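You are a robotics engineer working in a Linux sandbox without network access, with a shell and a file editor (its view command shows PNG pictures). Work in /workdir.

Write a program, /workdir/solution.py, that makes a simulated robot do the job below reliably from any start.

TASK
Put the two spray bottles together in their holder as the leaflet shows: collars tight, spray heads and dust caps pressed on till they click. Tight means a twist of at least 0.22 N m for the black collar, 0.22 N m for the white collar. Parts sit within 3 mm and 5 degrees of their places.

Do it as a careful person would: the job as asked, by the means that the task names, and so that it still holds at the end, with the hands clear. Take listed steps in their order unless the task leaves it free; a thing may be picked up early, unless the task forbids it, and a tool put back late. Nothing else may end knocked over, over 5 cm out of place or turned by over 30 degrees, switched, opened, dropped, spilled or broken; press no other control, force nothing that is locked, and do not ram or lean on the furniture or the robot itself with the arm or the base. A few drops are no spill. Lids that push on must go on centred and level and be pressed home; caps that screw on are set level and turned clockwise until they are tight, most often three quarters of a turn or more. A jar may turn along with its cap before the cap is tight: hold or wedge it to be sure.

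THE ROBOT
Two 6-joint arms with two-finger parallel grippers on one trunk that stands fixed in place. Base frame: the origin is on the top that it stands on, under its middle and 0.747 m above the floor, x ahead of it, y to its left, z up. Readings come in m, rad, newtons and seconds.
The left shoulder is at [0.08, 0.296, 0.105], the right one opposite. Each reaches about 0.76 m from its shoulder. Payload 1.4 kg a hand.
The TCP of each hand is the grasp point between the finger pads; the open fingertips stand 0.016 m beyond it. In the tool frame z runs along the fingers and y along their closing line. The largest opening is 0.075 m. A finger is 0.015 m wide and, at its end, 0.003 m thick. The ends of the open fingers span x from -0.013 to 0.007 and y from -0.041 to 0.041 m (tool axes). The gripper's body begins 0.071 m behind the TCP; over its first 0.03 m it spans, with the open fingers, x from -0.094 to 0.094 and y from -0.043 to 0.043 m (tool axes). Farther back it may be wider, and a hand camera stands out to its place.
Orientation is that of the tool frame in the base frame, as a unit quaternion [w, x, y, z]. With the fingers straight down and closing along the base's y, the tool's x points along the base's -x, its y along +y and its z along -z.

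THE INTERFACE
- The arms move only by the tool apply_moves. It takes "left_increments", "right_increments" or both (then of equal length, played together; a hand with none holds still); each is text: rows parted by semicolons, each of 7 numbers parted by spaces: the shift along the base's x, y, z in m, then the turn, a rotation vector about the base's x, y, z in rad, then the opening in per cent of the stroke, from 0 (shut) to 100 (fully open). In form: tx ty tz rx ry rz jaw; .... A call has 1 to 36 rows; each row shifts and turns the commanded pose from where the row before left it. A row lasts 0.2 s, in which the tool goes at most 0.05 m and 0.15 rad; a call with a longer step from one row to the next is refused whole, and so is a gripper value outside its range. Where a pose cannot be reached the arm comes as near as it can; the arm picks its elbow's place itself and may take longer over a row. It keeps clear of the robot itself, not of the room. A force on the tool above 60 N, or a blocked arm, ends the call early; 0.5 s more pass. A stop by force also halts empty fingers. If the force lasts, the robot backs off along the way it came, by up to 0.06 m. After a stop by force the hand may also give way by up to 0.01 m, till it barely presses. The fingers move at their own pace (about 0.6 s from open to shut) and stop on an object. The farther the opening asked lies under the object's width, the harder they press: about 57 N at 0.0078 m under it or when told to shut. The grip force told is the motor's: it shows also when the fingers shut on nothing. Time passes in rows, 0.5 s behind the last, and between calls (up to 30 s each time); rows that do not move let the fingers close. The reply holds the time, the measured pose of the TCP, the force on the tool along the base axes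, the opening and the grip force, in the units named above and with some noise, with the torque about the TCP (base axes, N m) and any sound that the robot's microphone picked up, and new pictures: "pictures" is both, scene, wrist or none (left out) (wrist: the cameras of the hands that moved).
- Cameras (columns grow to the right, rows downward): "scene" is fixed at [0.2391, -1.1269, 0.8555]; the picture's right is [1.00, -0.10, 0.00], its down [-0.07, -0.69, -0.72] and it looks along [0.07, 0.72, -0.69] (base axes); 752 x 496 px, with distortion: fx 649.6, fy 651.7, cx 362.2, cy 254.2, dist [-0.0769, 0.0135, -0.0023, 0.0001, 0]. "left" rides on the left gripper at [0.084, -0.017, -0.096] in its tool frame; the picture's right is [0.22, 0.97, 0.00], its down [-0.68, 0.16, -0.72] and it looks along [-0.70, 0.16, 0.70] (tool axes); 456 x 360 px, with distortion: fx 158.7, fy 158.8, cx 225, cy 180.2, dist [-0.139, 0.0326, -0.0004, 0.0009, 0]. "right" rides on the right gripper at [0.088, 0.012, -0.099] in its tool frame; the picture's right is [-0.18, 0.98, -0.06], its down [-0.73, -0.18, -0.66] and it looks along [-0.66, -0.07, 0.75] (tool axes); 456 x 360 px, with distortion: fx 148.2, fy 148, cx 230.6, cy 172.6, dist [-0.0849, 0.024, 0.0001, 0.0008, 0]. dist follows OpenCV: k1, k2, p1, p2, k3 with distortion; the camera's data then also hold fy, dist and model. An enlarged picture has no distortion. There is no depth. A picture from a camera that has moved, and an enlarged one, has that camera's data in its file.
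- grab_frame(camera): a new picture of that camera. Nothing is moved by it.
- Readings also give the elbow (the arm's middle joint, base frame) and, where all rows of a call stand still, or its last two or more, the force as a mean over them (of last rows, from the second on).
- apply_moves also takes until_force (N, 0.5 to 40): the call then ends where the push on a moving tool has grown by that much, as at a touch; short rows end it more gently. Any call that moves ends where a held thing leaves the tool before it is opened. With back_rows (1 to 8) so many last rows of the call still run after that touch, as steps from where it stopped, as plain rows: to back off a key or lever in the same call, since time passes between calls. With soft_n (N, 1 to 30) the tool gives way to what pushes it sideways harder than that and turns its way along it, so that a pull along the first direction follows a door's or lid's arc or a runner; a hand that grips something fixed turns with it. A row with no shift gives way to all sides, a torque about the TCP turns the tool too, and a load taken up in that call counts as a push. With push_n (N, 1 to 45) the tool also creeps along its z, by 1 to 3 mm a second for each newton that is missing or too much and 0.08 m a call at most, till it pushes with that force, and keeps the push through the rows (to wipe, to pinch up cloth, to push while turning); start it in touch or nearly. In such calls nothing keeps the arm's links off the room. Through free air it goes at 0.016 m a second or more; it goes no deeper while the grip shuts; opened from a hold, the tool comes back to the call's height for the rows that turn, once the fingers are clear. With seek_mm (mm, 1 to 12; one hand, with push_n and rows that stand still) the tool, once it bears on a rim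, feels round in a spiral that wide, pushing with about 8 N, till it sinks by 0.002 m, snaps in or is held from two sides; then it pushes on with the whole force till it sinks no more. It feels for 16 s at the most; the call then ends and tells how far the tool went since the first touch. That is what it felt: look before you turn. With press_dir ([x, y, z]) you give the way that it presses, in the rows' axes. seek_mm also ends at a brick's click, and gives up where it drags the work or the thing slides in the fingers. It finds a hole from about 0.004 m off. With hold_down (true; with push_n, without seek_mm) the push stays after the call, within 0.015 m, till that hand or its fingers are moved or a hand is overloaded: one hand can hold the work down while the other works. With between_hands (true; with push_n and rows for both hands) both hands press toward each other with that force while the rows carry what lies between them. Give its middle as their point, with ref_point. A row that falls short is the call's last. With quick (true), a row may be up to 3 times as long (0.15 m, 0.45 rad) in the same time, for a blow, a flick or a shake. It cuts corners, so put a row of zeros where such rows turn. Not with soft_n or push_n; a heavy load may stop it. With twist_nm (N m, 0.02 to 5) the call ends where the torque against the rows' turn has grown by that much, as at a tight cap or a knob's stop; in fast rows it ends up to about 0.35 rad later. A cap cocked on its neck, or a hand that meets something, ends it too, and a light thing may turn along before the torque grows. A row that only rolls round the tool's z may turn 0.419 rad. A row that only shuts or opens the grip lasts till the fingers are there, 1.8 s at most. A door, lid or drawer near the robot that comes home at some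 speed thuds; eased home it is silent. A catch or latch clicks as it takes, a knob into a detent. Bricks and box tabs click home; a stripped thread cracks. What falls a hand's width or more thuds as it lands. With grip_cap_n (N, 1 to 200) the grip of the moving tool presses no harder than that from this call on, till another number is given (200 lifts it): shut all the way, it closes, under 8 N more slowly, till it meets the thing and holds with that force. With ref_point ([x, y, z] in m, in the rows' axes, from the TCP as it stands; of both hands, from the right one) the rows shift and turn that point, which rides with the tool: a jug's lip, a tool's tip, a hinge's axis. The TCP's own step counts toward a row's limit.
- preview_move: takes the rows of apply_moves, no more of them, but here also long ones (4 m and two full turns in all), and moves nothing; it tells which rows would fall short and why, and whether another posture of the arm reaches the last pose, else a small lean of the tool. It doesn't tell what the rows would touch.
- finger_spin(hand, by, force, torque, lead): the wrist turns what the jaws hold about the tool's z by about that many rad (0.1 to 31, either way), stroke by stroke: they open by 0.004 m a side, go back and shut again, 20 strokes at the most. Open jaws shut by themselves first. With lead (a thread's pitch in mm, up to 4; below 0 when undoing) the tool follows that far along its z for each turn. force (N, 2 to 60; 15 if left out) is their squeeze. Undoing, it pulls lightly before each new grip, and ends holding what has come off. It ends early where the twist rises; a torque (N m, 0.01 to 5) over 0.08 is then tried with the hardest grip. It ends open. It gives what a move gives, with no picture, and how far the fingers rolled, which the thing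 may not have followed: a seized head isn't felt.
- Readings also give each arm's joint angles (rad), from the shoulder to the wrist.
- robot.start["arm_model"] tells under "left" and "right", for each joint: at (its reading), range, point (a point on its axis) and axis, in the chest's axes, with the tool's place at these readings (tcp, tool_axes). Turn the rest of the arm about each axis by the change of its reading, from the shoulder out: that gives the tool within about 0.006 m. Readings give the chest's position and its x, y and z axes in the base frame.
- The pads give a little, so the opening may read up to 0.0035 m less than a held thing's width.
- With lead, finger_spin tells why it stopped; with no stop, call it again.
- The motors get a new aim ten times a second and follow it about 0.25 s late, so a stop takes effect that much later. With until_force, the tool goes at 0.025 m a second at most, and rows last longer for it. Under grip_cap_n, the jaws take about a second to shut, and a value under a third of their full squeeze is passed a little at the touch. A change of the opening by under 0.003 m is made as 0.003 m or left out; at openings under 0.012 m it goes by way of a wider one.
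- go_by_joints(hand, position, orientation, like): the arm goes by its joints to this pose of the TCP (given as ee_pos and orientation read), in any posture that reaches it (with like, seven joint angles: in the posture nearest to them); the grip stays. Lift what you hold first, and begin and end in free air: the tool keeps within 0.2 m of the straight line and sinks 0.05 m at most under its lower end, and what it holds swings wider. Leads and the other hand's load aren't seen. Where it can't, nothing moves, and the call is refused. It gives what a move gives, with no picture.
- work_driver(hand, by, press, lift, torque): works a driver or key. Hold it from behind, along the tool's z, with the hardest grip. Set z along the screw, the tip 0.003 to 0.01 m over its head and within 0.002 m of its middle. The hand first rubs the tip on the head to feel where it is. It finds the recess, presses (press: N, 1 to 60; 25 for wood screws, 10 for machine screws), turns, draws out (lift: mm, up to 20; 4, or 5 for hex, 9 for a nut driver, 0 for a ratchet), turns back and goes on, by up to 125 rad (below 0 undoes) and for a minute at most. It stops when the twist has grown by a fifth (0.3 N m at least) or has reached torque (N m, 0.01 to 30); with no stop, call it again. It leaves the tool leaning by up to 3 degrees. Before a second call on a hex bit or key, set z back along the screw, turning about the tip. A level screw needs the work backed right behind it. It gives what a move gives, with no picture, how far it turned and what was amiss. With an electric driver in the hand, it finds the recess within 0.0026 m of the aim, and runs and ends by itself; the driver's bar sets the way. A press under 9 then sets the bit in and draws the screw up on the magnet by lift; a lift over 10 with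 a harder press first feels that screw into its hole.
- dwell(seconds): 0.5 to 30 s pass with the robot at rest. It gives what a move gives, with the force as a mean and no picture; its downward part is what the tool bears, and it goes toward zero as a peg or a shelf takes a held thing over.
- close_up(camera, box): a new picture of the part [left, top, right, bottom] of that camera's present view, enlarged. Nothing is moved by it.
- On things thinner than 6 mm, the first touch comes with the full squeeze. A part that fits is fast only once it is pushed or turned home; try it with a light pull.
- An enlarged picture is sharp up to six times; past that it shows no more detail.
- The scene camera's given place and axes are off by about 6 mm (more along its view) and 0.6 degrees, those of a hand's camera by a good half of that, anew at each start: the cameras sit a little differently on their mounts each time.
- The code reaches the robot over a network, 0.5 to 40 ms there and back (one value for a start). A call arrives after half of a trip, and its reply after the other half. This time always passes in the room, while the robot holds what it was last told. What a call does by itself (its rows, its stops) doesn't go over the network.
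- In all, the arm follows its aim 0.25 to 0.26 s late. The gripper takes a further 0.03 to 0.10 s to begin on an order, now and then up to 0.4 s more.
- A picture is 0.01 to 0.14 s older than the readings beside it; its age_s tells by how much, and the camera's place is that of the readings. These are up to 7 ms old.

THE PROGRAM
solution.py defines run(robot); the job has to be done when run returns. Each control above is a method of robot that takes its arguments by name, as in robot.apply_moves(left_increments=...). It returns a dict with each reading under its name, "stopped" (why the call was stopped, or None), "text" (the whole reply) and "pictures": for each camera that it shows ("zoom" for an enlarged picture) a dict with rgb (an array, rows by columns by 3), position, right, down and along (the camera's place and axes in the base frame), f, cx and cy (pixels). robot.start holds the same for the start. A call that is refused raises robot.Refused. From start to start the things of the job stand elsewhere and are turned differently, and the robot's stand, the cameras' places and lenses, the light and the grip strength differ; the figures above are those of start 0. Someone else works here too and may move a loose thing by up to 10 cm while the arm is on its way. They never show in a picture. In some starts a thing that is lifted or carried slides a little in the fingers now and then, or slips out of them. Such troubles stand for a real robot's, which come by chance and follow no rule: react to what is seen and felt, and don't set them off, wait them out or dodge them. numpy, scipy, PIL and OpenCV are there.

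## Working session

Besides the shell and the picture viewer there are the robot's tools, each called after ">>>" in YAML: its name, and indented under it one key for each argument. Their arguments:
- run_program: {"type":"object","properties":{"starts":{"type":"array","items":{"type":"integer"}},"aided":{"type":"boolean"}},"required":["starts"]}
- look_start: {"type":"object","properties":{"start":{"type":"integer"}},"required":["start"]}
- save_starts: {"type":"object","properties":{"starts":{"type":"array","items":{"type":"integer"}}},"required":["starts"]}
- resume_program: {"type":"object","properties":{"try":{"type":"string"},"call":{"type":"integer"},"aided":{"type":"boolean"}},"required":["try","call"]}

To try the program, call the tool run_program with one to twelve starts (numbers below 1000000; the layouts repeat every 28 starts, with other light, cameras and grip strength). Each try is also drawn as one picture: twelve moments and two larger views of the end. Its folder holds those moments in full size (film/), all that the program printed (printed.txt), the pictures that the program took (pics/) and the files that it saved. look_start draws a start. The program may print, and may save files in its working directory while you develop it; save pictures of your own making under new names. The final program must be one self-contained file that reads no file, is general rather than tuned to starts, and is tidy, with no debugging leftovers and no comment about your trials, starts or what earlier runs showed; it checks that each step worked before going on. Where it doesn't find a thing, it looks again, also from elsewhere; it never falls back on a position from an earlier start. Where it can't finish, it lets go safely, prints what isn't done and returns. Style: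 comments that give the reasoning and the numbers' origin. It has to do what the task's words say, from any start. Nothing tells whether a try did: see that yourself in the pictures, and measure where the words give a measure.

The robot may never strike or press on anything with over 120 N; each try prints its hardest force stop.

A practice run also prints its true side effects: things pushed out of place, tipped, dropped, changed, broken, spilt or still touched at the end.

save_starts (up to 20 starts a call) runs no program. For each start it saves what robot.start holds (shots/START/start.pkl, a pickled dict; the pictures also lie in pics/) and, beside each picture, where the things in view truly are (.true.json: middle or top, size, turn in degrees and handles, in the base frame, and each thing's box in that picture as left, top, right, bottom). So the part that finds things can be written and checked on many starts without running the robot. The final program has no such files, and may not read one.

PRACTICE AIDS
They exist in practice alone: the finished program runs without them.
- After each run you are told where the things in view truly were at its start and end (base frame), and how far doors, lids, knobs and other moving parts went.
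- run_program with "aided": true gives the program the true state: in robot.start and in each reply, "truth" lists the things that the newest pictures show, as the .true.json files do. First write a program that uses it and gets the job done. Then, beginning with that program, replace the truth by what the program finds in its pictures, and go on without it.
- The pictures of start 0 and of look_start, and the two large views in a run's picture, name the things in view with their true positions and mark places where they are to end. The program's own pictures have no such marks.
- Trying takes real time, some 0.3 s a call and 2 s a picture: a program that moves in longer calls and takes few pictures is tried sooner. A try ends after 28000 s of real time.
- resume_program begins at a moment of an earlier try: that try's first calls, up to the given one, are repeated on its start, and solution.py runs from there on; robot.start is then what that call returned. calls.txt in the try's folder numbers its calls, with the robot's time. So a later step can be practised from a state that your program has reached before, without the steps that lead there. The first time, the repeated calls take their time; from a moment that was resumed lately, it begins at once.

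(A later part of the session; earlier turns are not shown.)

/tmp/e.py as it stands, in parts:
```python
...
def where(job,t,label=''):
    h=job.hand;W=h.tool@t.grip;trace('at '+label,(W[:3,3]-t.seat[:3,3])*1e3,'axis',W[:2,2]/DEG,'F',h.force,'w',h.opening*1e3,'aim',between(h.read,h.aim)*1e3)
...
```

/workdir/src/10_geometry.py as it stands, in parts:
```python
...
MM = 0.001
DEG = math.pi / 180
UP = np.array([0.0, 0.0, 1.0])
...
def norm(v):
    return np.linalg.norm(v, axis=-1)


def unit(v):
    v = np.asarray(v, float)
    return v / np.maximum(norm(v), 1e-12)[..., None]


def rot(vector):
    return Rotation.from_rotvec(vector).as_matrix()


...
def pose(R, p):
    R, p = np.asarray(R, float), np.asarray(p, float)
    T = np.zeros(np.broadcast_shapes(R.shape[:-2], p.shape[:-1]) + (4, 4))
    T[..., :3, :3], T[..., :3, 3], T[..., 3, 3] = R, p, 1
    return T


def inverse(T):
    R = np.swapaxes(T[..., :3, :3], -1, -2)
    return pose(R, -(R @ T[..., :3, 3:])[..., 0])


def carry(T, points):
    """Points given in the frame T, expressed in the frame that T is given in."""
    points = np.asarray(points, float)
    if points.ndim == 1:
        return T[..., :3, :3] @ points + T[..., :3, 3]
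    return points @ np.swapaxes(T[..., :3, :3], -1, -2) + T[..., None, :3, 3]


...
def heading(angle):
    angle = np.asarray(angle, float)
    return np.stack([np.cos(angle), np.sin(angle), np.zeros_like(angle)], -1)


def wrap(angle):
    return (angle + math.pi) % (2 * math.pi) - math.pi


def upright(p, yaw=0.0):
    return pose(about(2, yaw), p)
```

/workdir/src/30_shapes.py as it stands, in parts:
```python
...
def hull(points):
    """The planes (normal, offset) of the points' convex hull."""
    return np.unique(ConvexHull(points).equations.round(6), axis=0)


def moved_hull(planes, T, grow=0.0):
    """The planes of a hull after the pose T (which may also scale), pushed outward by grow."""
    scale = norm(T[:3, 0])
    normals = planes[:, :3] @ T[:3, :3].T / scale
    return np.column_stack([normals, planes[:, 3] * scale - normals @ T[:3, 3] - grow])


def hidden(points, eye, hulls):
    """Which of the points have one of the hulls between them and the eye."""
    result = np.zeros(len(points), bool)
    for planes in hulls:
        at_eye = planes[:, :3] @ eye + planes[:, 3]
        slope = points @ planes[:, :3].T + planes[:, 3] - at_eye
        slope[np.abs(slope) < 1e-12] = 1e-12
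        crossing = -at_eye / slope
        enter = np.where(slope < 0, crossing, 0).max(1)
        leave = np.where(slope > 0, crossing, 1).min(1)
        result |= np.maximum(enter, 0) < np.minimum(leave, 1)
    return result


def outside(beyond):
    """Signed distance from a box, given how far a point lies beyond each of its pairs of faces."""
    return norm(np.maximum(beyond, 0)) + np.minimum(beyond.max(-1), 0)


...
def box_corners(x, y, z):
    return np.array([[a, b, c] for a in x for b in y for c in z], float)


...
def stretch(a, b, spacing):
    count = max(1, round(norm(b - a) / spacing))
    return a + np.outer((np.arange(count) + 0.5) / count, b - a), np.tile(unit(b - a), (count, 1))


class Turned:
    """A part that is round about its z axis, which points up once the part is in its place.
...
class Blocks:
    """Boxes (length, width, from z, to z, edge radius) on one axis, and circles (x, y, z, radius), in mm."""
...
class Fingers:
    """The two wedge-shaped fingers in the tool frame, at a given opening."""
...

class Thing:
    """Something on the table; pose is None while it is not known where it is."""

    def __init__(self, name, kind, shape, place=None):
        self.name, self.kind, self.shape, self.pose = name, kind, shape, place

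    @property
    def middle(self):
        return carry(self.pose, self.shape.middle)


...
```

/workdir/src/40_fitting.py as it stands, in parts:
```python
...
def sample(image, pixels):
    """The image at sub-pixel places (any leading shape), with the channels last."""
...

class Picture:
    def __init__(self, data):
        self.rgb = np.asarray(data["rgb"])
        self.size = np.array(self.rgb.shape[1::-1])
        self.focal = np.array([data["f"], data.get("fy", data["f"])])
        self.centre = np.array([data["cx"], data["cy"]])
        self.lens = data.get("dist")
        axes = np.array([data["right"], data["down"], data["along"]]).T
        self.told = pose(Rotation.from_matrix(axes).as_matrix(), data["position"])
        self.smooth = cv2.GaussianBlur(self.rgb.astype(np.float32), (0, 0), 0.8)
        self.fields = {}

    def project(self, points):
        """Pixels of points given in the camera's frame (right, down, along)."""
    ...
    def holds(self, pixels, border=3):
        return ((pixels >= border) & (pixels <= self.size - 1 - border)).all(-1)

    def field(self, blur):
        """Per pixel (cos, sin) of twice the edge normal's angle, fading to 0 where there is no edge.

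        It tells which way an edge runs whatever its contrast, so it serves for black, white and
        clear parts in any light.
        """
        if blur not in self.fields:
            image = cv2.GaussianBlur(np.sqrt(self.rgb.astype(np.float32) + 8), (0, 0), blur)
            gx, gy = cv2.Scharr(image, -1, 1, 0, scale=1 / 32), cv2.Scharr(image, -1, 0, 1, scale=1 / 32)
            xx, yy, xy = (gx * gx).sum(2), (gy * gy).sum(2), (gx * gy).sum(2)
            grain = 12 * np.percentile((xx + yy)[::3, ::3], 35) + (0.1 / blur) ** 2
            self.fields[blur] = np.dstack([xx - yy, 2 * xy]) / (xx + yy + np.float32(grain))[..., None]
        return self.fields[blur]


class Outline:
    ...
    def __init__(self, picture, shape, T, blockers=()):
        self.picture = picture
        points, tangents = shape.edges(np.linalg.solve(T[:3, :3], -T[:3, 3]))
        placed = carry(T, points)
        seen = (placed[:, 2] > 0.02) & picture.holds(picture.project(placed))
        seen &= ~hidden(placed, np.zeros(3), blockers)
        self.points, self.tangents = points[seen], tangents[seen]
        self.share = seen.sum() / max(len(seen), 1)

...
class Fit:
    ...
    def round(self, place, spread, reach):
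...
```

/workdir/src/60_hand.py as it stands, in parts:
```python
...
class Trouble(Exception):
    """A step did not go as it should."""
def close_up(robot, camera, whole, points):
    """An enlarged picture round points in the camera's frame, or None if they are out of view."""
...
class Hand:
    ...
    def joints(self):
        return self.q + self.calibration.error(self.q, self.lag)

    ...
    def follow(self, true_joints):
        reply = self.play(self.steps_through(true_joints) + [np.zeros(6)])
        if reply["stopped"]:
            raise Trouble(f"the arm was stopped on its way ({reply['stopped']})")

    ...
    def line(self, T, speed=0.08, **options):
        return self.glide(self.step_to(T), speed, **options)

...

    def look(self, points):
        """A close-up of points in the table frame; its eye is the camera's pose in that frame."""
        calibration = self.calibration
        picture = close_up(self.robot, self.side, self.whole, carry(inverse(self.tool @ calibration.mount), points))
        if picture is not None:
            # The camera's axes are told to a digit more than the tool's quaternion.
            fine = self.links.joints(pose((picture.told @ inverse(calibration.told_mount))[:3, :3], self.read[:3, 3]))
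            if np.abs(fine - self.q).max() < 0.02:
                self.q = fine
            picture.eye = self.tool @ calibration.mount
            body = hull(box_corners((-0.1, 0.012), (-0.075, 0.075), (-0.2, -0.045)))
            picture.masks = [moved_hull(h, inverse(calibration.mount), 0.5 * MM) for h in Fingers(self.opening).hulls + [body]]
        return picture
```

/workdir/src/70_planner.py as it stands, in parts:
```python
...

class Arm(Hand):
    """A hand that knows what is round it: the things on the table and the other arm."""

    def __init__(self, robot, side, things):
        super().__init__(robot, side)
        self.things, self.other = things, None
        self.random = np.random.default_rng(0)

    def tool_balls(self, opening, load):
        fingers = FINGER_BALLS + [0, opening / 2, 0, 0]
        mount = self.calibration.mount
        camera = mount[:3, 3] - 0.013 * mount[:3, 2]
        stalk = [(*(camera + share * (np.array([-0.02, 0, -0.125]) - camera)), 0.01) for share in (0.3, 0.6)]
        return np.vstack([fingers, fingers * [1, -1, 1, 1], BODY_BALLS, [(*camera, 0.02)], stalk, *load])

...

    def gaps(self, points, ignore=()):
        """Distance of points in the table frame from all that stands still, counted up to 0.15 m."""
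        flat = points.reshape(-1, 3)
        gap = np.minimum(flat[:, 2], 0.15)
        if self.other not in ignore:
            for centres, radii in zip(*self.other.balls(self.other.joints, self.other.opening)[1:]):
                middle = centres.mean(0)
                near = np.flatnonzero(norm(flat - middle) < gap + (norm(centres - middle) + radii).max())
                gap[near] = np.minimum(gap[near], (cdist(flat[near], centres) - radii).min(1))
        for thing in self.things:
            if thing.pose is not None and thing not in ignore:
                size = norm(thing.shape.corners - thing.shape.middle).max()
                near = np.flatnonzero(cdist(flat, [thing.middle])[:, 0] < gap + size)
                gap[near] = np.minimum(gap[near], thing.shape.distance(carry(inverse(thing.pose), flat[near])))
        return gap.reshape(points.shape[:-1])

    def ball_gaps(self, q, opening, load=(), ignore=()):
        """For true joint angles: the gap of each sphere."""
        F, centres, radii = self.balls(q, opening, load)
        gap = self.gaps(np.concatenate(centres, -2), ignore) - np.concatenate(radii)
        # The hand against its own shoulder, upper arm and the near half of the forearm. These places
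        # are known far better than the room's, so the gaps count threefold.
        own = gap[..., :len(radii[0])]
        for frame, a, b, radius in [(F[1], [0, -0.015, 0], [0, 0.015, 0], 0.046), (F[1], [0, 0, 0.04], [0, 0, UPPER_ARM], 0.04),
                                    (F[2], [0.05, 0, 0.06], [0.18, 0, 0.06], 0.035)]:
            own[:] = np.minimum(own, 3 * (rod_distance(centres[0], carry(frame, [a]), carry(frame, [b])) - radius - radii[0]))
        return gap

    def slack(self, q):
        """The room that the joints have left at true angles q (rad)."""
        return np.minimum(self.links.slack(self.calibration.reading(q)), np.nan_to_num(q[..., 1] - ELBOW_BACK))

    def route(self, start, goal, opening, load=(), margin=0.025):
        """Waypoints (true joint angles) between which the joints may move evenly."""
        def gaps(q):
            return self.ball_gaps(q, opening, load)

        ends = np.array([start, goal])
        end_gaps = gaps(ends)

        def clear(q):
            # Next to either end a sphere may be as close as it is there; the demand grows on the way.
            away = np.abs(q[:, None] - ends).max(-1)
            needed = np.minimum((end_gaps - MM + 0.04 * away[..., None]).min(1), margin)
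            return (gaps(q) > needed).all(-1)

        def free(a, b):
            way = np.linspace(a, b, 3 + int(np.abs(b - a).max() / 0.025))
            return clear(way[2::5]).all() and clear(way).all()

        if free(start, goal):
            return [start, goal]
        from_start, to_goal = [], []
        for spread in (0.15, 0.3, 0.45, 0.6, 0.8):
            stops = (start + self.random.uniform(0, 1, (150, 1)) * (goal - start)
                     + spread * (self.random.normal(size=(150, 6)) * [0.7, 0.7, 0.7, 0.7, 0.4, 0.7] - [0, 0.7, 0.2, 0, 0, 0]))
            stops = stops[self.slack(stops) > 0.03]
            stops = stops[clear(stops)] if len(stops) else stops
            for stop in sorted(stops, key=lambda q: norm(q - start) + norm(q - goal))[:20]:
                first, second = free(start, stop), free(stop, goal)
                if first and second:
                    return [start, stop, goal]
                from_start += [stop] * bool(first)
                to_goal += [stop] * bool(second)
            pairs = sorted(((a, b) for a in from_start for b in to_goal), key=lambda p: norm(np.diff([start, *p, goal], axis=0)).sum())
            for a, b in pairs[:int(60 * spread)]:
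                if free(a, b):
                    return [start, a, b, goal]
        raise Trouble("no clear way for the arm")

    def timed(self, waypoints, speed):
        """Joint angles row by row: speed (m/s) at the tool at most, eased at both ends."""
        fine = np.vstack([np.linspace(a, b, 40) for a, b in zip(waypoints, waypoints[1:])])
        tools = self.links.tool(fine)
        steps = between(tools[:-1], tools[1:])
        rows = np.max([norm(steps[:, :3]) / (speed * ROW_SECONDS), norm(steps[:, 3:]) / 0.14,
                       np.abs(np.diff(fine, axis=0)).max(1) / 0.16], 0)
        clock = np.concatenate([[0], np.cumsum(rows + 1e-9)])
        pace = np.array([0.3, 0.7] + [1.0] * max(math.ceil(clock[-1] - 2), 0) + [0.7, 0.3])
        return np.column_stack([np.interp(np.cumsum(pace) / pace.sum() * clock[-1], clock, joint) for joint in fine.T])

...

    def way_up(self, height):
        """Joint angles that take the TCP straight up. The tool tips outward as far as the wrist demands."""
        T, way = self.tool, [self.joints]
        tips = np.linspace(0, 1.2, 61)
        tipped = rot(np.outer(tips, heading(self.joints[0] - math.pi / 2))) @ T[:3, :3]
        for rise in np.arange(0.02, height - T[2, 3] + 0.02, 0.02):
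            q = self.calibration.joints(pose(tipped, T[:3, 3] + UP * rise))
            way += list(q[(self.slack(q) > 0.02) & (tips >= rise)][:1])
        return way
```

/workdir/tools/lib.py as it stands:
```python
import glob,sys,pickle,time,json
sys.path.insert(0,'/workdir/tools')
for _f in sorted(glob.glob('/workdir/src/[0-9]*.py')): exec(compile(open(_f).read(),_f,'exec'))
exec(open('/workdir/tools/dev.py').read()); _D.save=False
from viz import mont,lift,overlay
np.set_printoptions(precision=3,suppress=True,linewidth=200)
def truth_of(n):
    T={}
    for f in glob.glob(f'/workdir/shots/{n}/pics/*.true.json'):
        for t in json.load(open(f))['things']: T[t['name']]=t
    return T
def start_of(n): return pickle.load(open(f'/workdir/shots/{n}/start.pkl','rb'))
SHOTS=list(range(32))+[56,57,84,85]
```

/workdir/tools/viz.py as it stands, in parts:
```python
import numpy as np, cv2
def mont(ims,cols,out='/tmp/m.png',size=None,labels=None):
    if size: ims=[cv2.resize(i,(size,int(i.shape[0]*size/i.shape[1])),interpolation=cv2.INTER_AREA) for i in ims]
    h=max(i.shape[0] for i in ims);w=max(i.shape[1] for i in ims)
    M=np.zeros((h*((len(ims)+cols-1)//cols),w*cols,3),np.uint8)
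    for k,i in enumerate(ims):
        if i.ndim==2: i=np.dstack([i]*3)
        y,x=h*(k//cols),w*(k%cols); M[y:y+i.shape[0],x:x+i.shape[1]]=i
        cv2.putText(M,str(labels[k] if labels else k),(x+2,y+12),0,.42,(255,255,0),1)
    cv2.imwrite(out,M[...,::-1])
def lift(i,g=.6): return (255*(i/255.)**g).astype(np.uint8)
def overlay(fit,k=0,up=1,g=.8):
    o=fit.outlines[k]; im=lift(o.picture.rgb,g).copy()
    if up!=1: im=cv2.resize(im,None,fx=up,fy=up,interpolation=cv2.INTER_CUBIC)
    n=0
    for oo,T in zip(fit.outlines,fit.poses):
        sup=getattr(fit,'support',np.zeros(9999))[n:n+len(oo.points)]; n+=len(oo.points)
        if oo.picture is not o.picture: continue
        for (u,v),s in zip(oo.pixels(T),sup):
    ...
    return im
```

View /tmp/m.png

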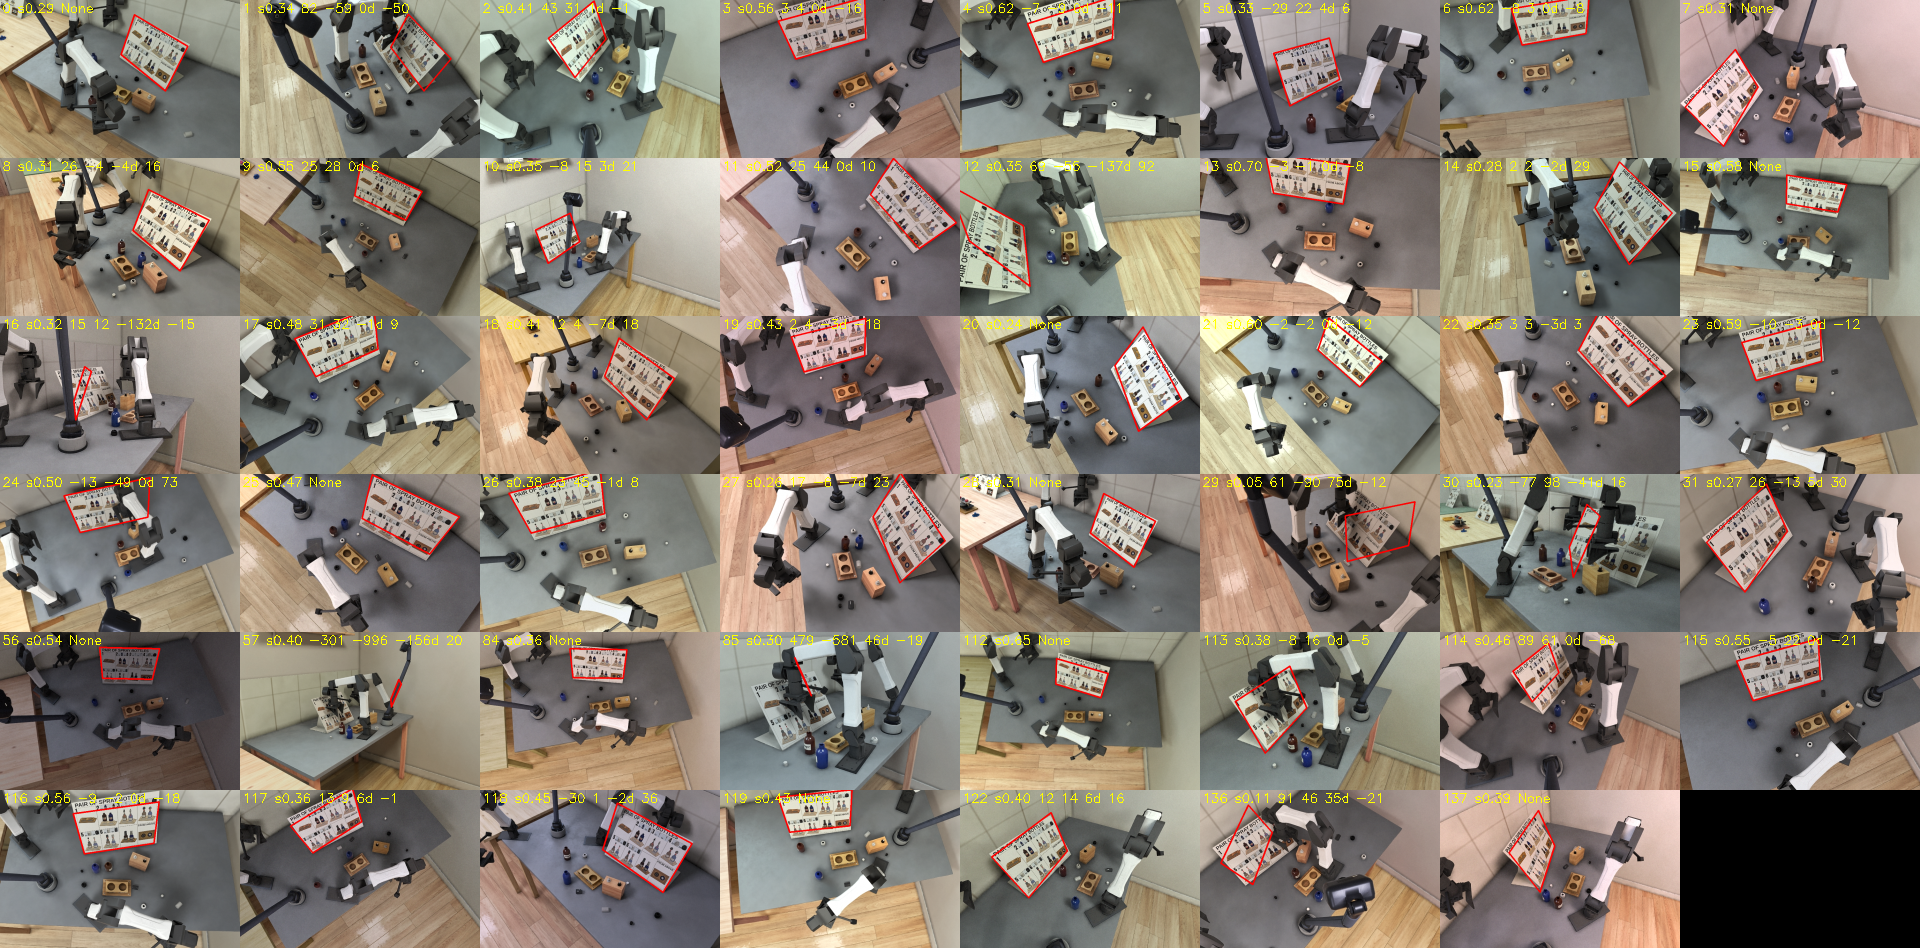

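```bash
cd /workdir && cat > /tmp/a.py <<'E'
exec(open('/workdir/tools/lib.py').read())
ims=[]
for n in (8,31,27,14,2,18):
    p=Picture(start_of(n)['pictures']['scene']);L=truth_of(n)['leaflet'];w,d,h=L['size']
    C=inverse(p.told)@upright([*L['centre'][:2],L['foot_top_z'][0]],L['yaw']*DEG)
    c=p.project(carry(C,box_corners((-w/2,w/2),(-d/2,d/2),(0,h))));im=cv2.resize(lift(p.rgb,.8),None,fx=2,fy=2,interpolation=cv2.INTER_CUBIC)
    for i,j in [(i,i+b) for b in(1,2,4) for i in range(8) if not i&b]: cv2.line(im,tuple((c[i]*2).astype(int)),tuple((c[j]*2).astype(int)),(0,255,0))
    lo=np.maximum(c.min(0)*2-20,0).astype(int);hi=(c.max(0)*2+20).astype(int);ims.append(im[lo[1]:hi[1],lo[0]:hi[0]])
mont(ims,3,size=480)
E
python /tmp/a.py
```

```text
(no output)
```

View /tmp/m.png

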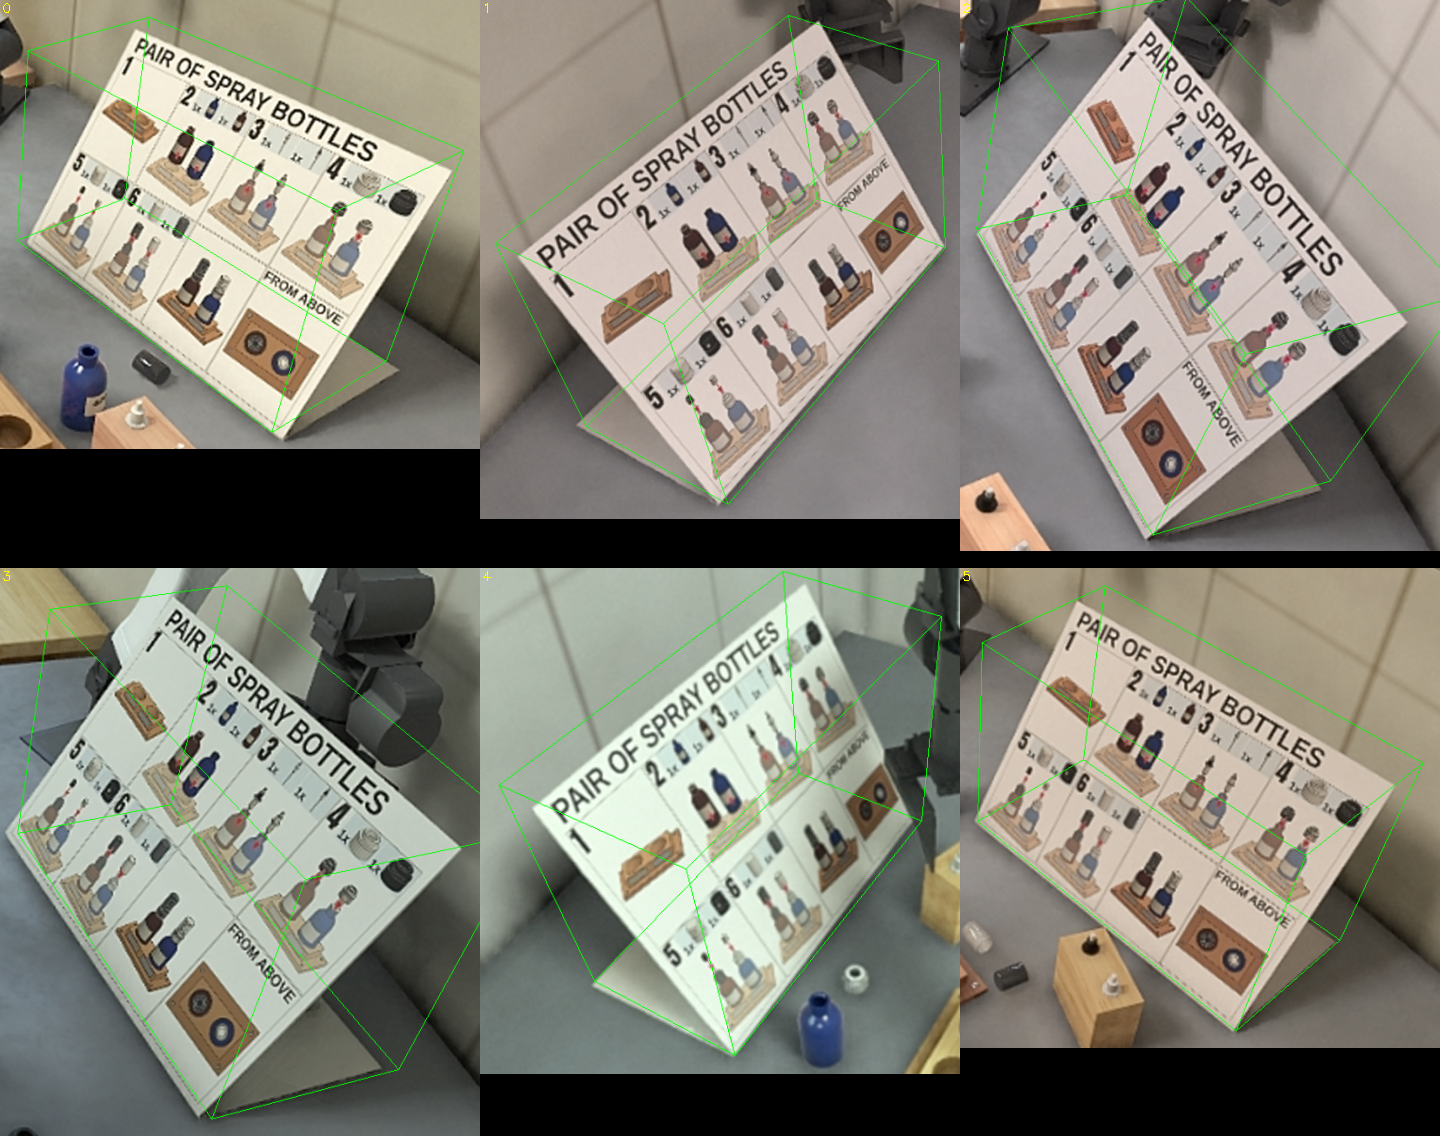

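```bash
cd /workdir && python - <<'E'
p='/workdir/src/30_shapes.py';s=open(p).read()
i=s.index('class Thing:')
s=s[:i]+'''class Leaflet:
    """The leaflet: a board that leans back 30 degrees over a flat foot. Its print faces -y."""

    WIDTH, LEAN, HEIGHT, FOOT = 0.425, 0.155, 0.268, 0.195    # it varies by 7 % as a whole

    def __init__(self, scale):
        self.corners = scale * np.array([[x, y, z] for x in (-self.WIDTH / 2, self.WIDTH / 2)
                                         for y, z in ((0, 0), (self.FOOT, 0), (self.LEAN, self.HEIGHT))])
        self.hulls = [hull(self.corners)]
        self.middle = (self.corners.min(0) + self.corners.max(0)) / 2

    def distance(self, points):
        planes = self.hulls[0]
        return np.maximum((points @ planes[:, :3].T + planes[:, 3]).max(-1),
                          outside(np.abs(points - self.middle) - np.ptp(self.corners, axis=0) / 2))

    def edges(self, eye):
        rim = self.corners[[0, 3, 5, 2, 0]]
        return [np.vstack(c) for c in zip(*[stretch(a, b, 0.008) for a, b in zip(rim, rim[1:])])]


class Thing:
    """Something on the table. pose is None while it is in a hand or while its place is not known."""

    def __init__(self, name, shape, place=None):
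        self.name, self.kind, self.shape, self.pose = name, name.split()[-1], shape, place

    @property
    def middle(self):
        return carry(self.pose, self.shape.middle)


'''
s=s.replace('''        slope = points @ planes''','''        if at_eye.max() < 0:
            continue
        slope = points @ planes''')
open(p,'w').write(s)

p='/workdir/src/40_fitting.py';s=open(p).read()
s=s.replace('''class Picture:
    def __init__(self, data):
''','''class Picture:
    """eye: the camera's pose in the table frame. masks, balls: what the robot itself hides, in the camera's frame."""

    def __init__(self, data):
''')
s=s.replace('''        self.fields = {}
''','''        self.eye, self.masks, self.balls = self.told, [], np.zeros((0, 4))
        self.fields = {}
''')
s=s.replace('''    def field(self, blur):''','''    def sees(self, points, blockers=()):
        """Which points (in the camera's frame) are in the picture with nothing before them."""
        away = norm(points)
        seen = (points[:, 2] > np.maximum(0.02, 0.35 * away)) & self.holds(self.project(points))
        points, away = points[seen], away[seen, None]
        along = points / away @ self.balls[:, :3].T
        behind = (along > 0) & (along < away) & (norm(self.balls[:, :3]) ** 2 - along ** 2 < self.balls[:, 3] ** 2)
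        seen[seen] = ~behind.any(1) & ~hidden(points, np.zeros(3), [*self.masks, *blockers])
        return seen

    def field(self, blur):''')
s=s.replace('''        placed = carry(T, points)
        seen = (placed[:, 2] > 0.02) & picture.holds(picture.project(placed))
        seen &= ~hidden(placed, np.zeros(3), blockers)
''','''        seen = picture.sees(carry(T, points), blockers)
''')
open(p,'w').write(s)

p='/workdir/src/60_hand.py';s=open(p).read()
i=s.index('    def look(self, points):')
s=s[:i].rstrip('\n')+'\n\n\n'
open(p,'w').write(s)

p='/workdir/src/70_planner.py';s=open(p).read()
a=s.index('class Arm(Hand):');b=s.index('    def tool_balls')
s=s[:a]+'''class Room:
    """What the arms must keep clear of."""

    def __init__(self):
        mast = Turned(1, [(0, 0, 0), (48, 0, 0), (48, 130, 0), (0, 130, 0)], [(48, 0, 130), (28, 130, 680), (150, 680, 1000)], 9)
        self.things, self.arms = [Thing("mast", mast, np.eye(4))], []
        self.unseen = 0.3    # things not yet found may stand this high; the leaflet is the tallest
        self.inside, self.walls = np.zeros((0, 2)), None

    def widen(self, centres, radius=0.0):
        """Take discs as lying inside the room. Walls are straight, so none cuts their convex hull."""
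        rims = np.reshape(centres, (-1, 1, 3)) + np.reshape(radius, (-1, 1, 1)) * heading(np.arange(12) * math.pi / 6)
        outline = ConvexHull(np.vstack([self.inside, rims.reshape(-1, 3)[:, :2]]))
        self.inside, self.walls = outline.points[outline.vertices], outline.equations

    def placed(self, but=()):
        return [thing for thing in self.things if thing.pose is not None and thing not in but]

    def gaps(self, points, ignore=()):
        """Distance of points (a list of them) from the things and arms, counted up to 0.15 m."""
        gap = np.full(len(points), 0.15)
        for arm in self.arms:
            for centres, radii in zip(*arm.balls(arm.joints, arm.opening)[1:]) if arm not in ignore else ():
                middle = centres.mean(0)
                near = np.flatnonzero(cdist(points, [middle])[:, 0] < gap + (norm(centres - middle) + radii).max())
                gap[near] = np.minimum(gap[near], (cdist(points[near], centres) - radii).min(1))
        for thing in self.placed(ignore):
            size = norm(thing.shape.corners - thing.shape.middle).max()
            near = np.flatnonzero(cdist(points, [thing.middle])[:, 0] < gap + size)
            gap[near] = np.minimum(gap[near], thing.shape.distance(carry(inverse(thing.pose), points[near])))
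        return gap

    def locate(self, picture, eye, own=None):
        """Note in a picture where it was taken from, and what the arms hide in it."""
        balls = []
        for arm in self.arms:
            _, centres, radii = arm.balls(arm.joints, arm.opening)
            skip = 2 * (arm is own)
            balls.append(np.column_stack([carry(inverse(eye), np.vstack(centres[skip:])), np.concatenate(radii[skip:])]))
        picture.eye, picture.balls = eye, np.vstack(balls)
        return picture

    def blockers(self, picture, but=(), grow=-0.5 * MM):
        to_camera = inverse(picture.eye)
        return [moved_hull(h, to_camera @ thing.pose, grow) for thing in self.placed(but) for h in thing.shape.hulls]


class Arm(Hand):
    """A hand that knows the room round it."""

    def __init__(self, robot, side, room):
        super().__init__(robot, side)
        self.room, self.random = room, np.random.default_rng(0)
        foot = Thing(side + " foot", Blocks(1, [(74, 200, 0, 22, 0), (72, 72, 22, 145, 0)], [], 50), upright(self.links.foot))
        _, centres, radii = self.balls(self.joints, self.opening)
        room.widen(np.vstack(centres), np.concatenate(radii))
        room.widen(carry(foot.pose, foot.shape.corners))
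        room.things.append(foot)
        room.arms.append(self)

    def framed(self, picture):
        calibration = self.calibration
        # The camera's axes are told to a digit more than the tool's quaternion.
        fine = self.links.joints(pose((picture.told @ inverse(calibration.told_mount))[:3, :3], self.read[:3, 3]))
        if np.abs(fine - self.q).max() < 0.02:
            self.q = fine
        body = hull(box_corners((-0.1, 0.012), (-0.075, 0.075), (-0.2, -0.045)))
        picture.masks = [moved_hull(h, inverse(calibration.mount), 0.5 * MM) for h in Fingers(self.opening).hulls + [body]]
        return self.room.locate(picture, self.tool @ calibration.mount, self)

    def glance(self):
        return self.framed(Picture(self.robot.grab_frame(camera=self.side)["pictures"][self.side]))

    def look(self, points):
        """A close-up of points in the table frame, or None if they are out of view."""
        picture = close_up(self.robot, self.side, self.whole, carry(inverse(self.tool @ self.calibration.mount), points))
        return picture and self.framed(picture)

'''+s[b:]
a=s.index('    def gaps(self, points, ignore=()):\n        """Distance of points in the table');b=s.index('        # The hand against its own')
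s=s[:a]+'''    def ball_gaps(self, q, opening, load=(), ignore=()):
        """For true joint angles: the gap of each sphere."""
        F, centres, radii = self.balls(q, opening, load)
        points, room = np.concatenate(centres, -2), self.room
        gap = room.gaps(points.reshape(-1, 3), [self, *ignore]).reshape(points.shape[:-1])
        gap = np.minimum(gap, points[..., 2] - room.unseen * (norm(points[..., :2] - self.links.foot[:2]) > 0.13))
        # The room's known outline is no wall itself, so the usual margin is not kept from it.
        gap = np.minimum(gap, 0.03 - (points[..., :2] @ room.walls[:, :2].T + room.walls[:, 2]).max(-1)) - np.concatenate(radii)
'''+s[b:]
a=s.index('    def route(');b=s.index('    def timed(')
s=s[:a]+'''    def route(self, start, goal, opening, load=(), margin=0.025):
        """Waypoints (true joint angles) between which the joints may move evenly."""
        ends, random = np.array([start, goal]), self.random
        end_gaps = self.ball_gaps(ends, opening, load)

        def advance(a, b):
            """How far the arm gets from a towards b, and whether that is all the way."""
            way = np.linspace(a, b, 3 + int(np.abs(b - a).max() / 0.03))
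            # Next to either end a sphere may be as close as it is there; the demand grows on the way.
            away = np.abs(way[1:, None] - ends).max(-1)
            needed = np.minimum((end_gaps - MM + 0.03 * away[..., None]).min(1), margin)
            clear = (self.ball_gaps(way[1:], opening, load) > needed).all(-1)
            return (b, True) if clear.all() else (way[int(0.8 * clear.argmin())], False)

        def search():
            """Grow a tree of ways from each end until they meet."""
            trees = [[[start]], [[goal]]]
            for number in range(400):
                spread = random.uniform(0.1, min(0.3 + 0.01 * number, 1))
                target = (start + random.beta(0.6, 0.6) * (goal - start)
                          + spread * (random.normal(size=6) * [0.7, 0.7, 0.7, 0.7, 0.4, 0.7] - [0, 0.5, 0.3, 0, 0, 0]))
                if self.slack(target) < 0.02:
                    continue
                for tree in trees[::1 if number % 2 else -1]:
                    nearest = min(tree, key=lambda way: norm(way[-1] - target))
                    target, met = advance(nearest[-1], target)
                    tree.append(nearest + [target])
                if met:
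                    return trees[0][-1] + trees[1][-1][-2::-1]
            return None

        if advance(start, goal)[1]:
            return [start, goal]
        ways = [way for way in (search(), search(), search()) if way]
        if not ways:
            raise Trouble("there is no clear way for the arm")
        way = min(ways, key=lambda way: norm(np.diff(way, axis=0)).sum())
        for _ in range(25):
            i, j = np.sort(random.choice(len(way) - 1, 2, replace=False))
            a, b = (way[k] + random.uniform() * (way[k + 1] - way[k]) for k in (i, j))
            if advance(a, b)[1]:
                way = way[:i + 1] + [a, b] + way[j + 1:]
        return way

'''+s[b:]
a=s.index('    def way_up(')
s=s[:a]+'''    def rise(self, height):
        """Take the TCP straight up, which needs no map. The tool tips outward as far as the wrist demands."""
        T, tips = self.tool, np.linspace(0, 1.2, 61)
        tipped = rot(np.outer(tips, heading(self.joints[0] - math.pi / 2))) @ T[:3, :3]

        def way_up(aside):
            way = [self.joints]
            for up in np.arange(0.005, max(height - T[2, 3], 0) + 0.03, 0.02):
                q = self.calibration.joints(pose(tipped, T[:3, 3] + aside + UP * up))
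                way += list(q[(self.slack(q) > 0.02) & (tips >= up)][:1])
            return way

        def clearance(way):
            _, centres, radii = self.balls(np.array(way[1:]), self.opening)
            return (self.room.gaps(centres[0].reshape(-1, 3), [self]) - np.tile(radii[0], len(way) - 1)).min()

        # The leaflet overhangs, so a hand right behind it steps aside first.
        way = way_up(0)
        if clearance(way) < 0.015:
            way = max((way_up(0.015 * heading(k * math.pi / 4)) for k in range(8)), key=clearance)
        self.follow(self.timed(way, 0.12))

    def viewpoints(self, target, near, far, margin=0.03, count=2500):
        """True joint angles from which the camera sees the target beyond the fingertips, and its poses there."""
        random, calibration = self.random, self.calibration
        rise = random.uniform(30 * DEG, 85 * DEG, count)
        towards = -(heading(random.uniform(0, 2 * math.pi, count)) * np.cos(rise)[:, None] + UP * np.sin(rise)[:, None])
        rays = unit(np.column_stack([random.uniform(-0.5, 0.5, count), random.uniform(-0.65, -0.3, count), np.ones(count)]))

        def frame(z, hint):
            x = unit(np.cross(hint, z))
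            return np.stack([x, np.cross(z, x), z], -1)

        R = frame(towards, random.normal(size=(count, 3))) @ np.swapaxes(frame(rays, [0, 1, 0]), 1, 2)
        eyes = pose(R, target - towards * random.uniform(near, far, (count, 1)))
        q = calibration.joints(eyes @ inverse(calibration.mount))
        good = (self.slack(q) > 0.06) & (np.abs(q[:, 4] - math.pi / 2) < 1.0)
        good[good] = self.ball_gaps(q[good], self.opening).min(-1) > margin
        return q[good], eyes[good]


'''
open(p,'w').write(s)
E
cat > src/75_finding.py <<'E'
# ---------------------------------------------------------------------------------------------
# Finding things in a picture.
# ---------------------------------------------------------------------------------------------

CELL = 0.0025    # m to a cell of a top view; a hand camera resolves about this from 0.4 m


def open_view(picture, blockers=()):
    """Per pixel, 1 where neither the robot nor one of the blockers hides the table's plane."""
    pixels = np.dstack(np.meshgrid(*[np.arange(1, n, 3) for n in picture.size])).astype(float)
    rays = picture.rays(pixels).reshape(-1, 3)
    points = rays * (picture.eye[2, 3] / np.maximum(-rays @ picture.eye[2, :3], 0.1))[:, None]
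    seen = picture.sees(points, blockers).reshape(pixels.shape[:2]).astype(np.float32)
    return cv2.resize(seen, tuple(int(n) for n in picture.size))


def looked_up(picture, image, points):
    """The image's values at points in the table frame. Its last channel tells which of them count."""
    local = carry(inverse(picture.eye), points.reshape(-1, 3))
    pixels = picture.project(local)
    values = sample(image, pixels)
    counts = picture.holds(pixels) & (local[:, 2] > 0.4 * norm(local)) & (values[:, -1] > 0.99)
    return values[:, :-1].reshape(points.shape[:-1] + (-1,)), counts.reshape(points.shape[:-1])


def top_view(picture, height, blockers, centre, reach):
    """The picture laid on the level plane at that height: its points, their log colours, and which are seen."""
    span = np.arange(-reach, reach, CELL)
    points = np.dstack([*np.meshgrid(centre[0] + span, centre[1] + span), np.full((len(span),) * 2, height)])
    return (points, *looked_up(picture, np.dstack([np.log(picture.smooth + 8), open_view(picture, blockers)]), points))


def peaks(response, apart, least):
    """Cells at which the response is the highest within so many metres, the highest first."""
    cells = np.argwhere((response == ndimage.maximum_filter(response, 2 * round(apart / CELL) + 1)) & (response > least))
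    return [tuple(cell) for cell in sorted(cells, key=lambda cell: -response[tuple(cell)])]


def wooden_spots(picture, height, blockers, centre, reach):
    """Places that are orange while the table round them is not."""
    points, colours, seen = top_view(picture, height, blockers, centre, reach)
    orange = np.minimum(colours[..., 0] - colours[..., 2], 3 * (colours[..., 1] - colours[..., 2]))
    orange = np.where(seen, np.minimum(orange, 0.7), 0.1).astype(np.float32)
    around = [np.roll(orange, np.round(0.115 / CELL * heading(k * math.pi / 6)[:2]).astype(int), (0, 1)) for k in range(12)]
    response = cv2.GaussianBlur(orange - np.percentile(around, 70, axis=0), (0, 0), 0.025 / CELL)
    return [points[cell] for cell in peaks(response, 0.04, 0.1)[:4]]


def blobs(picture, blockers, centre, reach):
    """Places that stand out from the grey table round them, with their sizes (m)."""
    points, colours, seen = top_view(picture, 0.01, blockers, centre, reach)
    seen &= norm(points - picture.eye[:3, 3]) < 2 * picture.eye[2, 3]    # flatter than 30 degrees shows too little
    if seen.sum() < 500:
        return []
    near = cv2.blur(np.dstack([colours * seen[..., None], seen]).astype(np.float32), (41, 41))
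    filled = np.where(seen[..., None], colours, near[..., :3] / np.maximum(near[..., 3:], 1e-3))
    table = cv2.medianBlur(np.clip((filled - 2) * 70, 0, 255).astype(np.uint8), 45).astype(np.float32) / 70 + 2
    grey = np.ptp(table, axis=2) < 0.33
    unlike = cv2.GaussianBlur(np.minimum(np.abs(filled - table).max(2), 0.6) * seen * grey, (0, 0), 1.2)
    found = []
    for cell in peaks(unlike, 0.012, 0.13)[:60]:
        patches = ndimage.label(unlike > 0.6 * unlike[cell])[0]
        patch = patches == patches[cell]
        size = np.ptp(points[patch], axis=0).max()
        if unlike[patch].max() <= unlike[cell] and 0.007 < size < 0.2:
            found.append((points[patch].mean(0), size))
    return found


def find_leaflet(pictures, random):
    """The leaflet's pose, its scale, and the evidence for them. It is bright and full of print."""
    maps = []
    for picture in pictures:
        white = picture.smooth.min(2)
        paper = cv2.morphologyEx(white, cv2.MORPH_CLOSE, np.ones((17, 17), np.uint8))
        ink = cv2.blur(np.minimum((paper - white) / (0.25 * paper + 15), 1) * (paper > 0.4 * np.percentile(paper, 97)), (15, 15))
        maps.append(np.dstack([np.log(paper + 10), np.minimum(ink / 0.3, 1), open_view(picture)]))
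    # Points on the printed face as (along, up), each from 0 to 1, and points on its rim.
    face = np.array([(u, v) for u in np.linspace(0.07, 0.93, 7) for v in np.linspace(0.12, 0.92, 5)])
    shares = np.linspace(0.08, 0.92, 6)
    rim = np.array([(u, v) for u in shares for v in (0, 1)] + [(u, v) for v in shares for u in (0, 1)])
    inward = ((rim == 0) * 1.0 - (rim == 1)) * [1, 1.4]

    def rate(tries, astride):
        u, v = np.vstack([face, rim + astride * inward, rim - astride * inward]).T
        spots = np.column_stack([(u - 0.5) * Leaflet.WIDTH, v * Leaflet.LEAN, v * Leaflet.HEIGHT])
        points = carry(upright(tries[:, :3] * [1, 1, 0], tries[:, 2]), spots * tries[:, 3, None, None])
        normal = unit(np.cross(points[:, len(face) - 1] - points[:, 0], points[:, 1] - points[:, 0]))
        total = np.zeros(len(tries))
        for picture, image in zip(pictures, maps):
            values, seen = looked_up(picture, image, points)
            inner, outer = np.split(values[:, len(face):], 2, 1)
            step = (np.tanh((inner[..., 0] - outer[..., 0]) / 0.3) + inner[..., 1] - outer[..., 1]) * seen[:, -len(rim):]
            printed = (2 * values[:, :len(face), 1] - 1) * seen[:, :len(face)]
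            facing = (normal * unit(picture.eye[:3, 3] - points.mean(1))).sum(1)
            total += np.clip(4 * facing - 1, 0, 1) * (printed.mean(1) + step.mean(1))
        return total

    tries = random.uniform([-0.2, -0.8, -math.pi, 0.92], [0.9, 0.8, math.pi, 1.08], (8000, 4))
    for astride in np.geomspace(0.12, 0.015, 9):
        rates = rate(tries, astride)
        best = tries[np.argsort(-rates)[:40]]
        tries = np.repeat(best, 20, 0) + random.normal(size=(800, 4)) * astride * [0.25, 0.25, 1.2, 0.4]
        tries[:, 3] = np.clip(tries[:, 3], 0.9, 1.1)
    x, y, yaw, scale = np.median(best[:15], axis=0)
    return upright([x, y, 0], yaw), scale, rate(np.array([[x, y, yaw, scale]]), 0.06)[0]


E
cat > /tmp/a.py <<'E'
exec(open('/workdir/tools/lib.py').read())
class R: pass
def err(W,sc,L):
    return L and '%d %d %dd %d'%(*((carry(W,[0,.0975*sc,0])[:2]-L['centre'][:2])*1e3),wrap(math.atan2(W[1,0],W[0,0])-L['yaw']*DEG)/DEG,sc*425-L['size'][0]*1e3)
S=[(n,start_of(n),None) for n in SHOTS]+[(n,*pickle.load(open(f'/workdir/runs/019_start{n}/d.pkl','rb'))[:2]) for n in [112,113,114,115,116,117,118,119,122,136,137]]
for n,s,out in S:
    r=R();r.start=s;room=Room();A=[Arm(r,k,room) for k in('left','right')]
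    p=Picture(s['pictures']['scene']);room.locate(p,p.told);t=time.time()
    W,sc,f=find_leaflet([p],np.random.default_rng(0));L=truth_of(n%28).get('leaflet')
    print('%d s%.2f %s'%(n,f,err(W,sc,L)),end=' | ')
    if out:
        for a in A: a.q=np.array([0,-.5,1.3,1.45,math.pi/2,0])
        p=Picture(out[0][3]);room.locate(p,p.told);W,sc,f=find_leaflet([p],np.random.default_rng(0));print('up s%.2f %s'%(f,err(W,sc,L)),np.array(wooden_spots(p,.02,[],[.25,0],.7))[:,:2].round(2).tolist())
print(time.time()-t)
E
python /tmp/a.py
```

```text
0 s2.03 None | 1 s1.42 0 -17 0d -26 | 2 s1.95 -2 7 0d -10 | 3 s1.41 1 2 0d -9 | 4 s1.56 -2 -13 0d -5 | 5 s1.77 -34 4 0d -10 | 6 s1.36 18 -18 0d -10 | 7 s1.99 None | 8 s2.04 10 -17 0d -8 | 9 s2.00 -1 -17 0d -4 | 10 s1.86 -7 -4 -1d -7 | 11 s1.79 -2 7 0d -3 | 12 s1.56 -7 -9 0d -2 | 13 s1.40 -22 -19 -2d -3 | 14 s1.88 -3 -26 3d -21 | 15 s2.07 None | 16 s1.60 235 -8 9d -22 | 17 s1.55 -4 3 0d -3 | 18 s1.95 -6 -7 0d -3 | 19 s1.81 -1 -3 0d -10 | 20 s2.04 None | 21 s1.68 -10 2 0d -4 | 22 s1.69 -5 -7 -1d -3 | 23 s1.67 -4 -5 0d 0 | 24 s1.34 -17 0 -1d -9 | 25 s1.80 None | 26 s1.58 2 7 0d -6 | 27 s1.76 0 -18 0d -14 | 28 s2.15 None | 29 s1.31 -17 -21 -3d 0 | 30 s0.90 -845 379 93d -29 | 31 s1.95 3 0 -1d 0 | 56 s1.96 None | 57 s1.37 15 4 -2d -22 | 84 s2.06 None | 85 s1.31 6 -5 0d -5 | 112 s2.13 None | up s2.01 None [[0.3, -0.35], [0.43, -0.45], [0.3, -0.7], [0.58, -0.28]]
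113 s1.24 -9 -3 0d -4 | up s1.87 -11 -2 0d -3 [[0.16, 0.28], [0.17, -0.02], [0.6, 0.18], [0.37, 0.02]]
114 s1.91 8 -3 -1d -5 | up s2.05 6 -3 0d -2 [[0.22, -0.23], [0.44, -0.34], [-0.17, -0.54], [0.6, 0.02]]
115 s1.69 -8 18 -1d -11 | up s1.56 -7 18 -1d -12 [[0.28, 0.32], [0.12, 0.17], [0.16, 0.55], [0.38, 0.01]]
116 s1.78 -4 -6 0d -6 | up s1.50 -2 -3 0d -7 [[0.26, -0.34], [0.45, -0.31], [-0.3, -0.08], [0.1, 0.5]]
117 s2.10 1 -3 0d -6 | up s1.89 0 -3 0d -7 [[0.42, -0.5], [0.3, -0.38], [-0.08, 0.27], [-0.24, 0.11]]
118 s1.71 -8 -4 0d -1 | up s1.99 -9 -3 0d -2 [[0.36, 0.25], [0.44, 0.41], [-0.09, 0.45], [-0.36, -0.63]]
119 s1.65 None | up s1.67 None [[0.3, 0.31], [0.95, 0.58], [0.86, 0.7], [0.39, 0.7]]
122 s1.90 -10 -2 0d -7 | up s2.24 -9 -1 0d -8 [[0.44, -0.42], [0.22, -0.29], [0.6, 0.06], [0.55, -0.26]]
136 s1.31 17 -27 -2d 53 | up s1.67 38 -5 1d 13 [[0.15, -0.18], [0.29, -0.37], [-0.09, 0.01], [-0.15, -0.46]]
137 s1.89 None | up s1.87 None [[0.26, -0.33], [0.47, -0.49], [-0.17, -0.68], [-0.07, -0.35]]
0.5579829216003418
```

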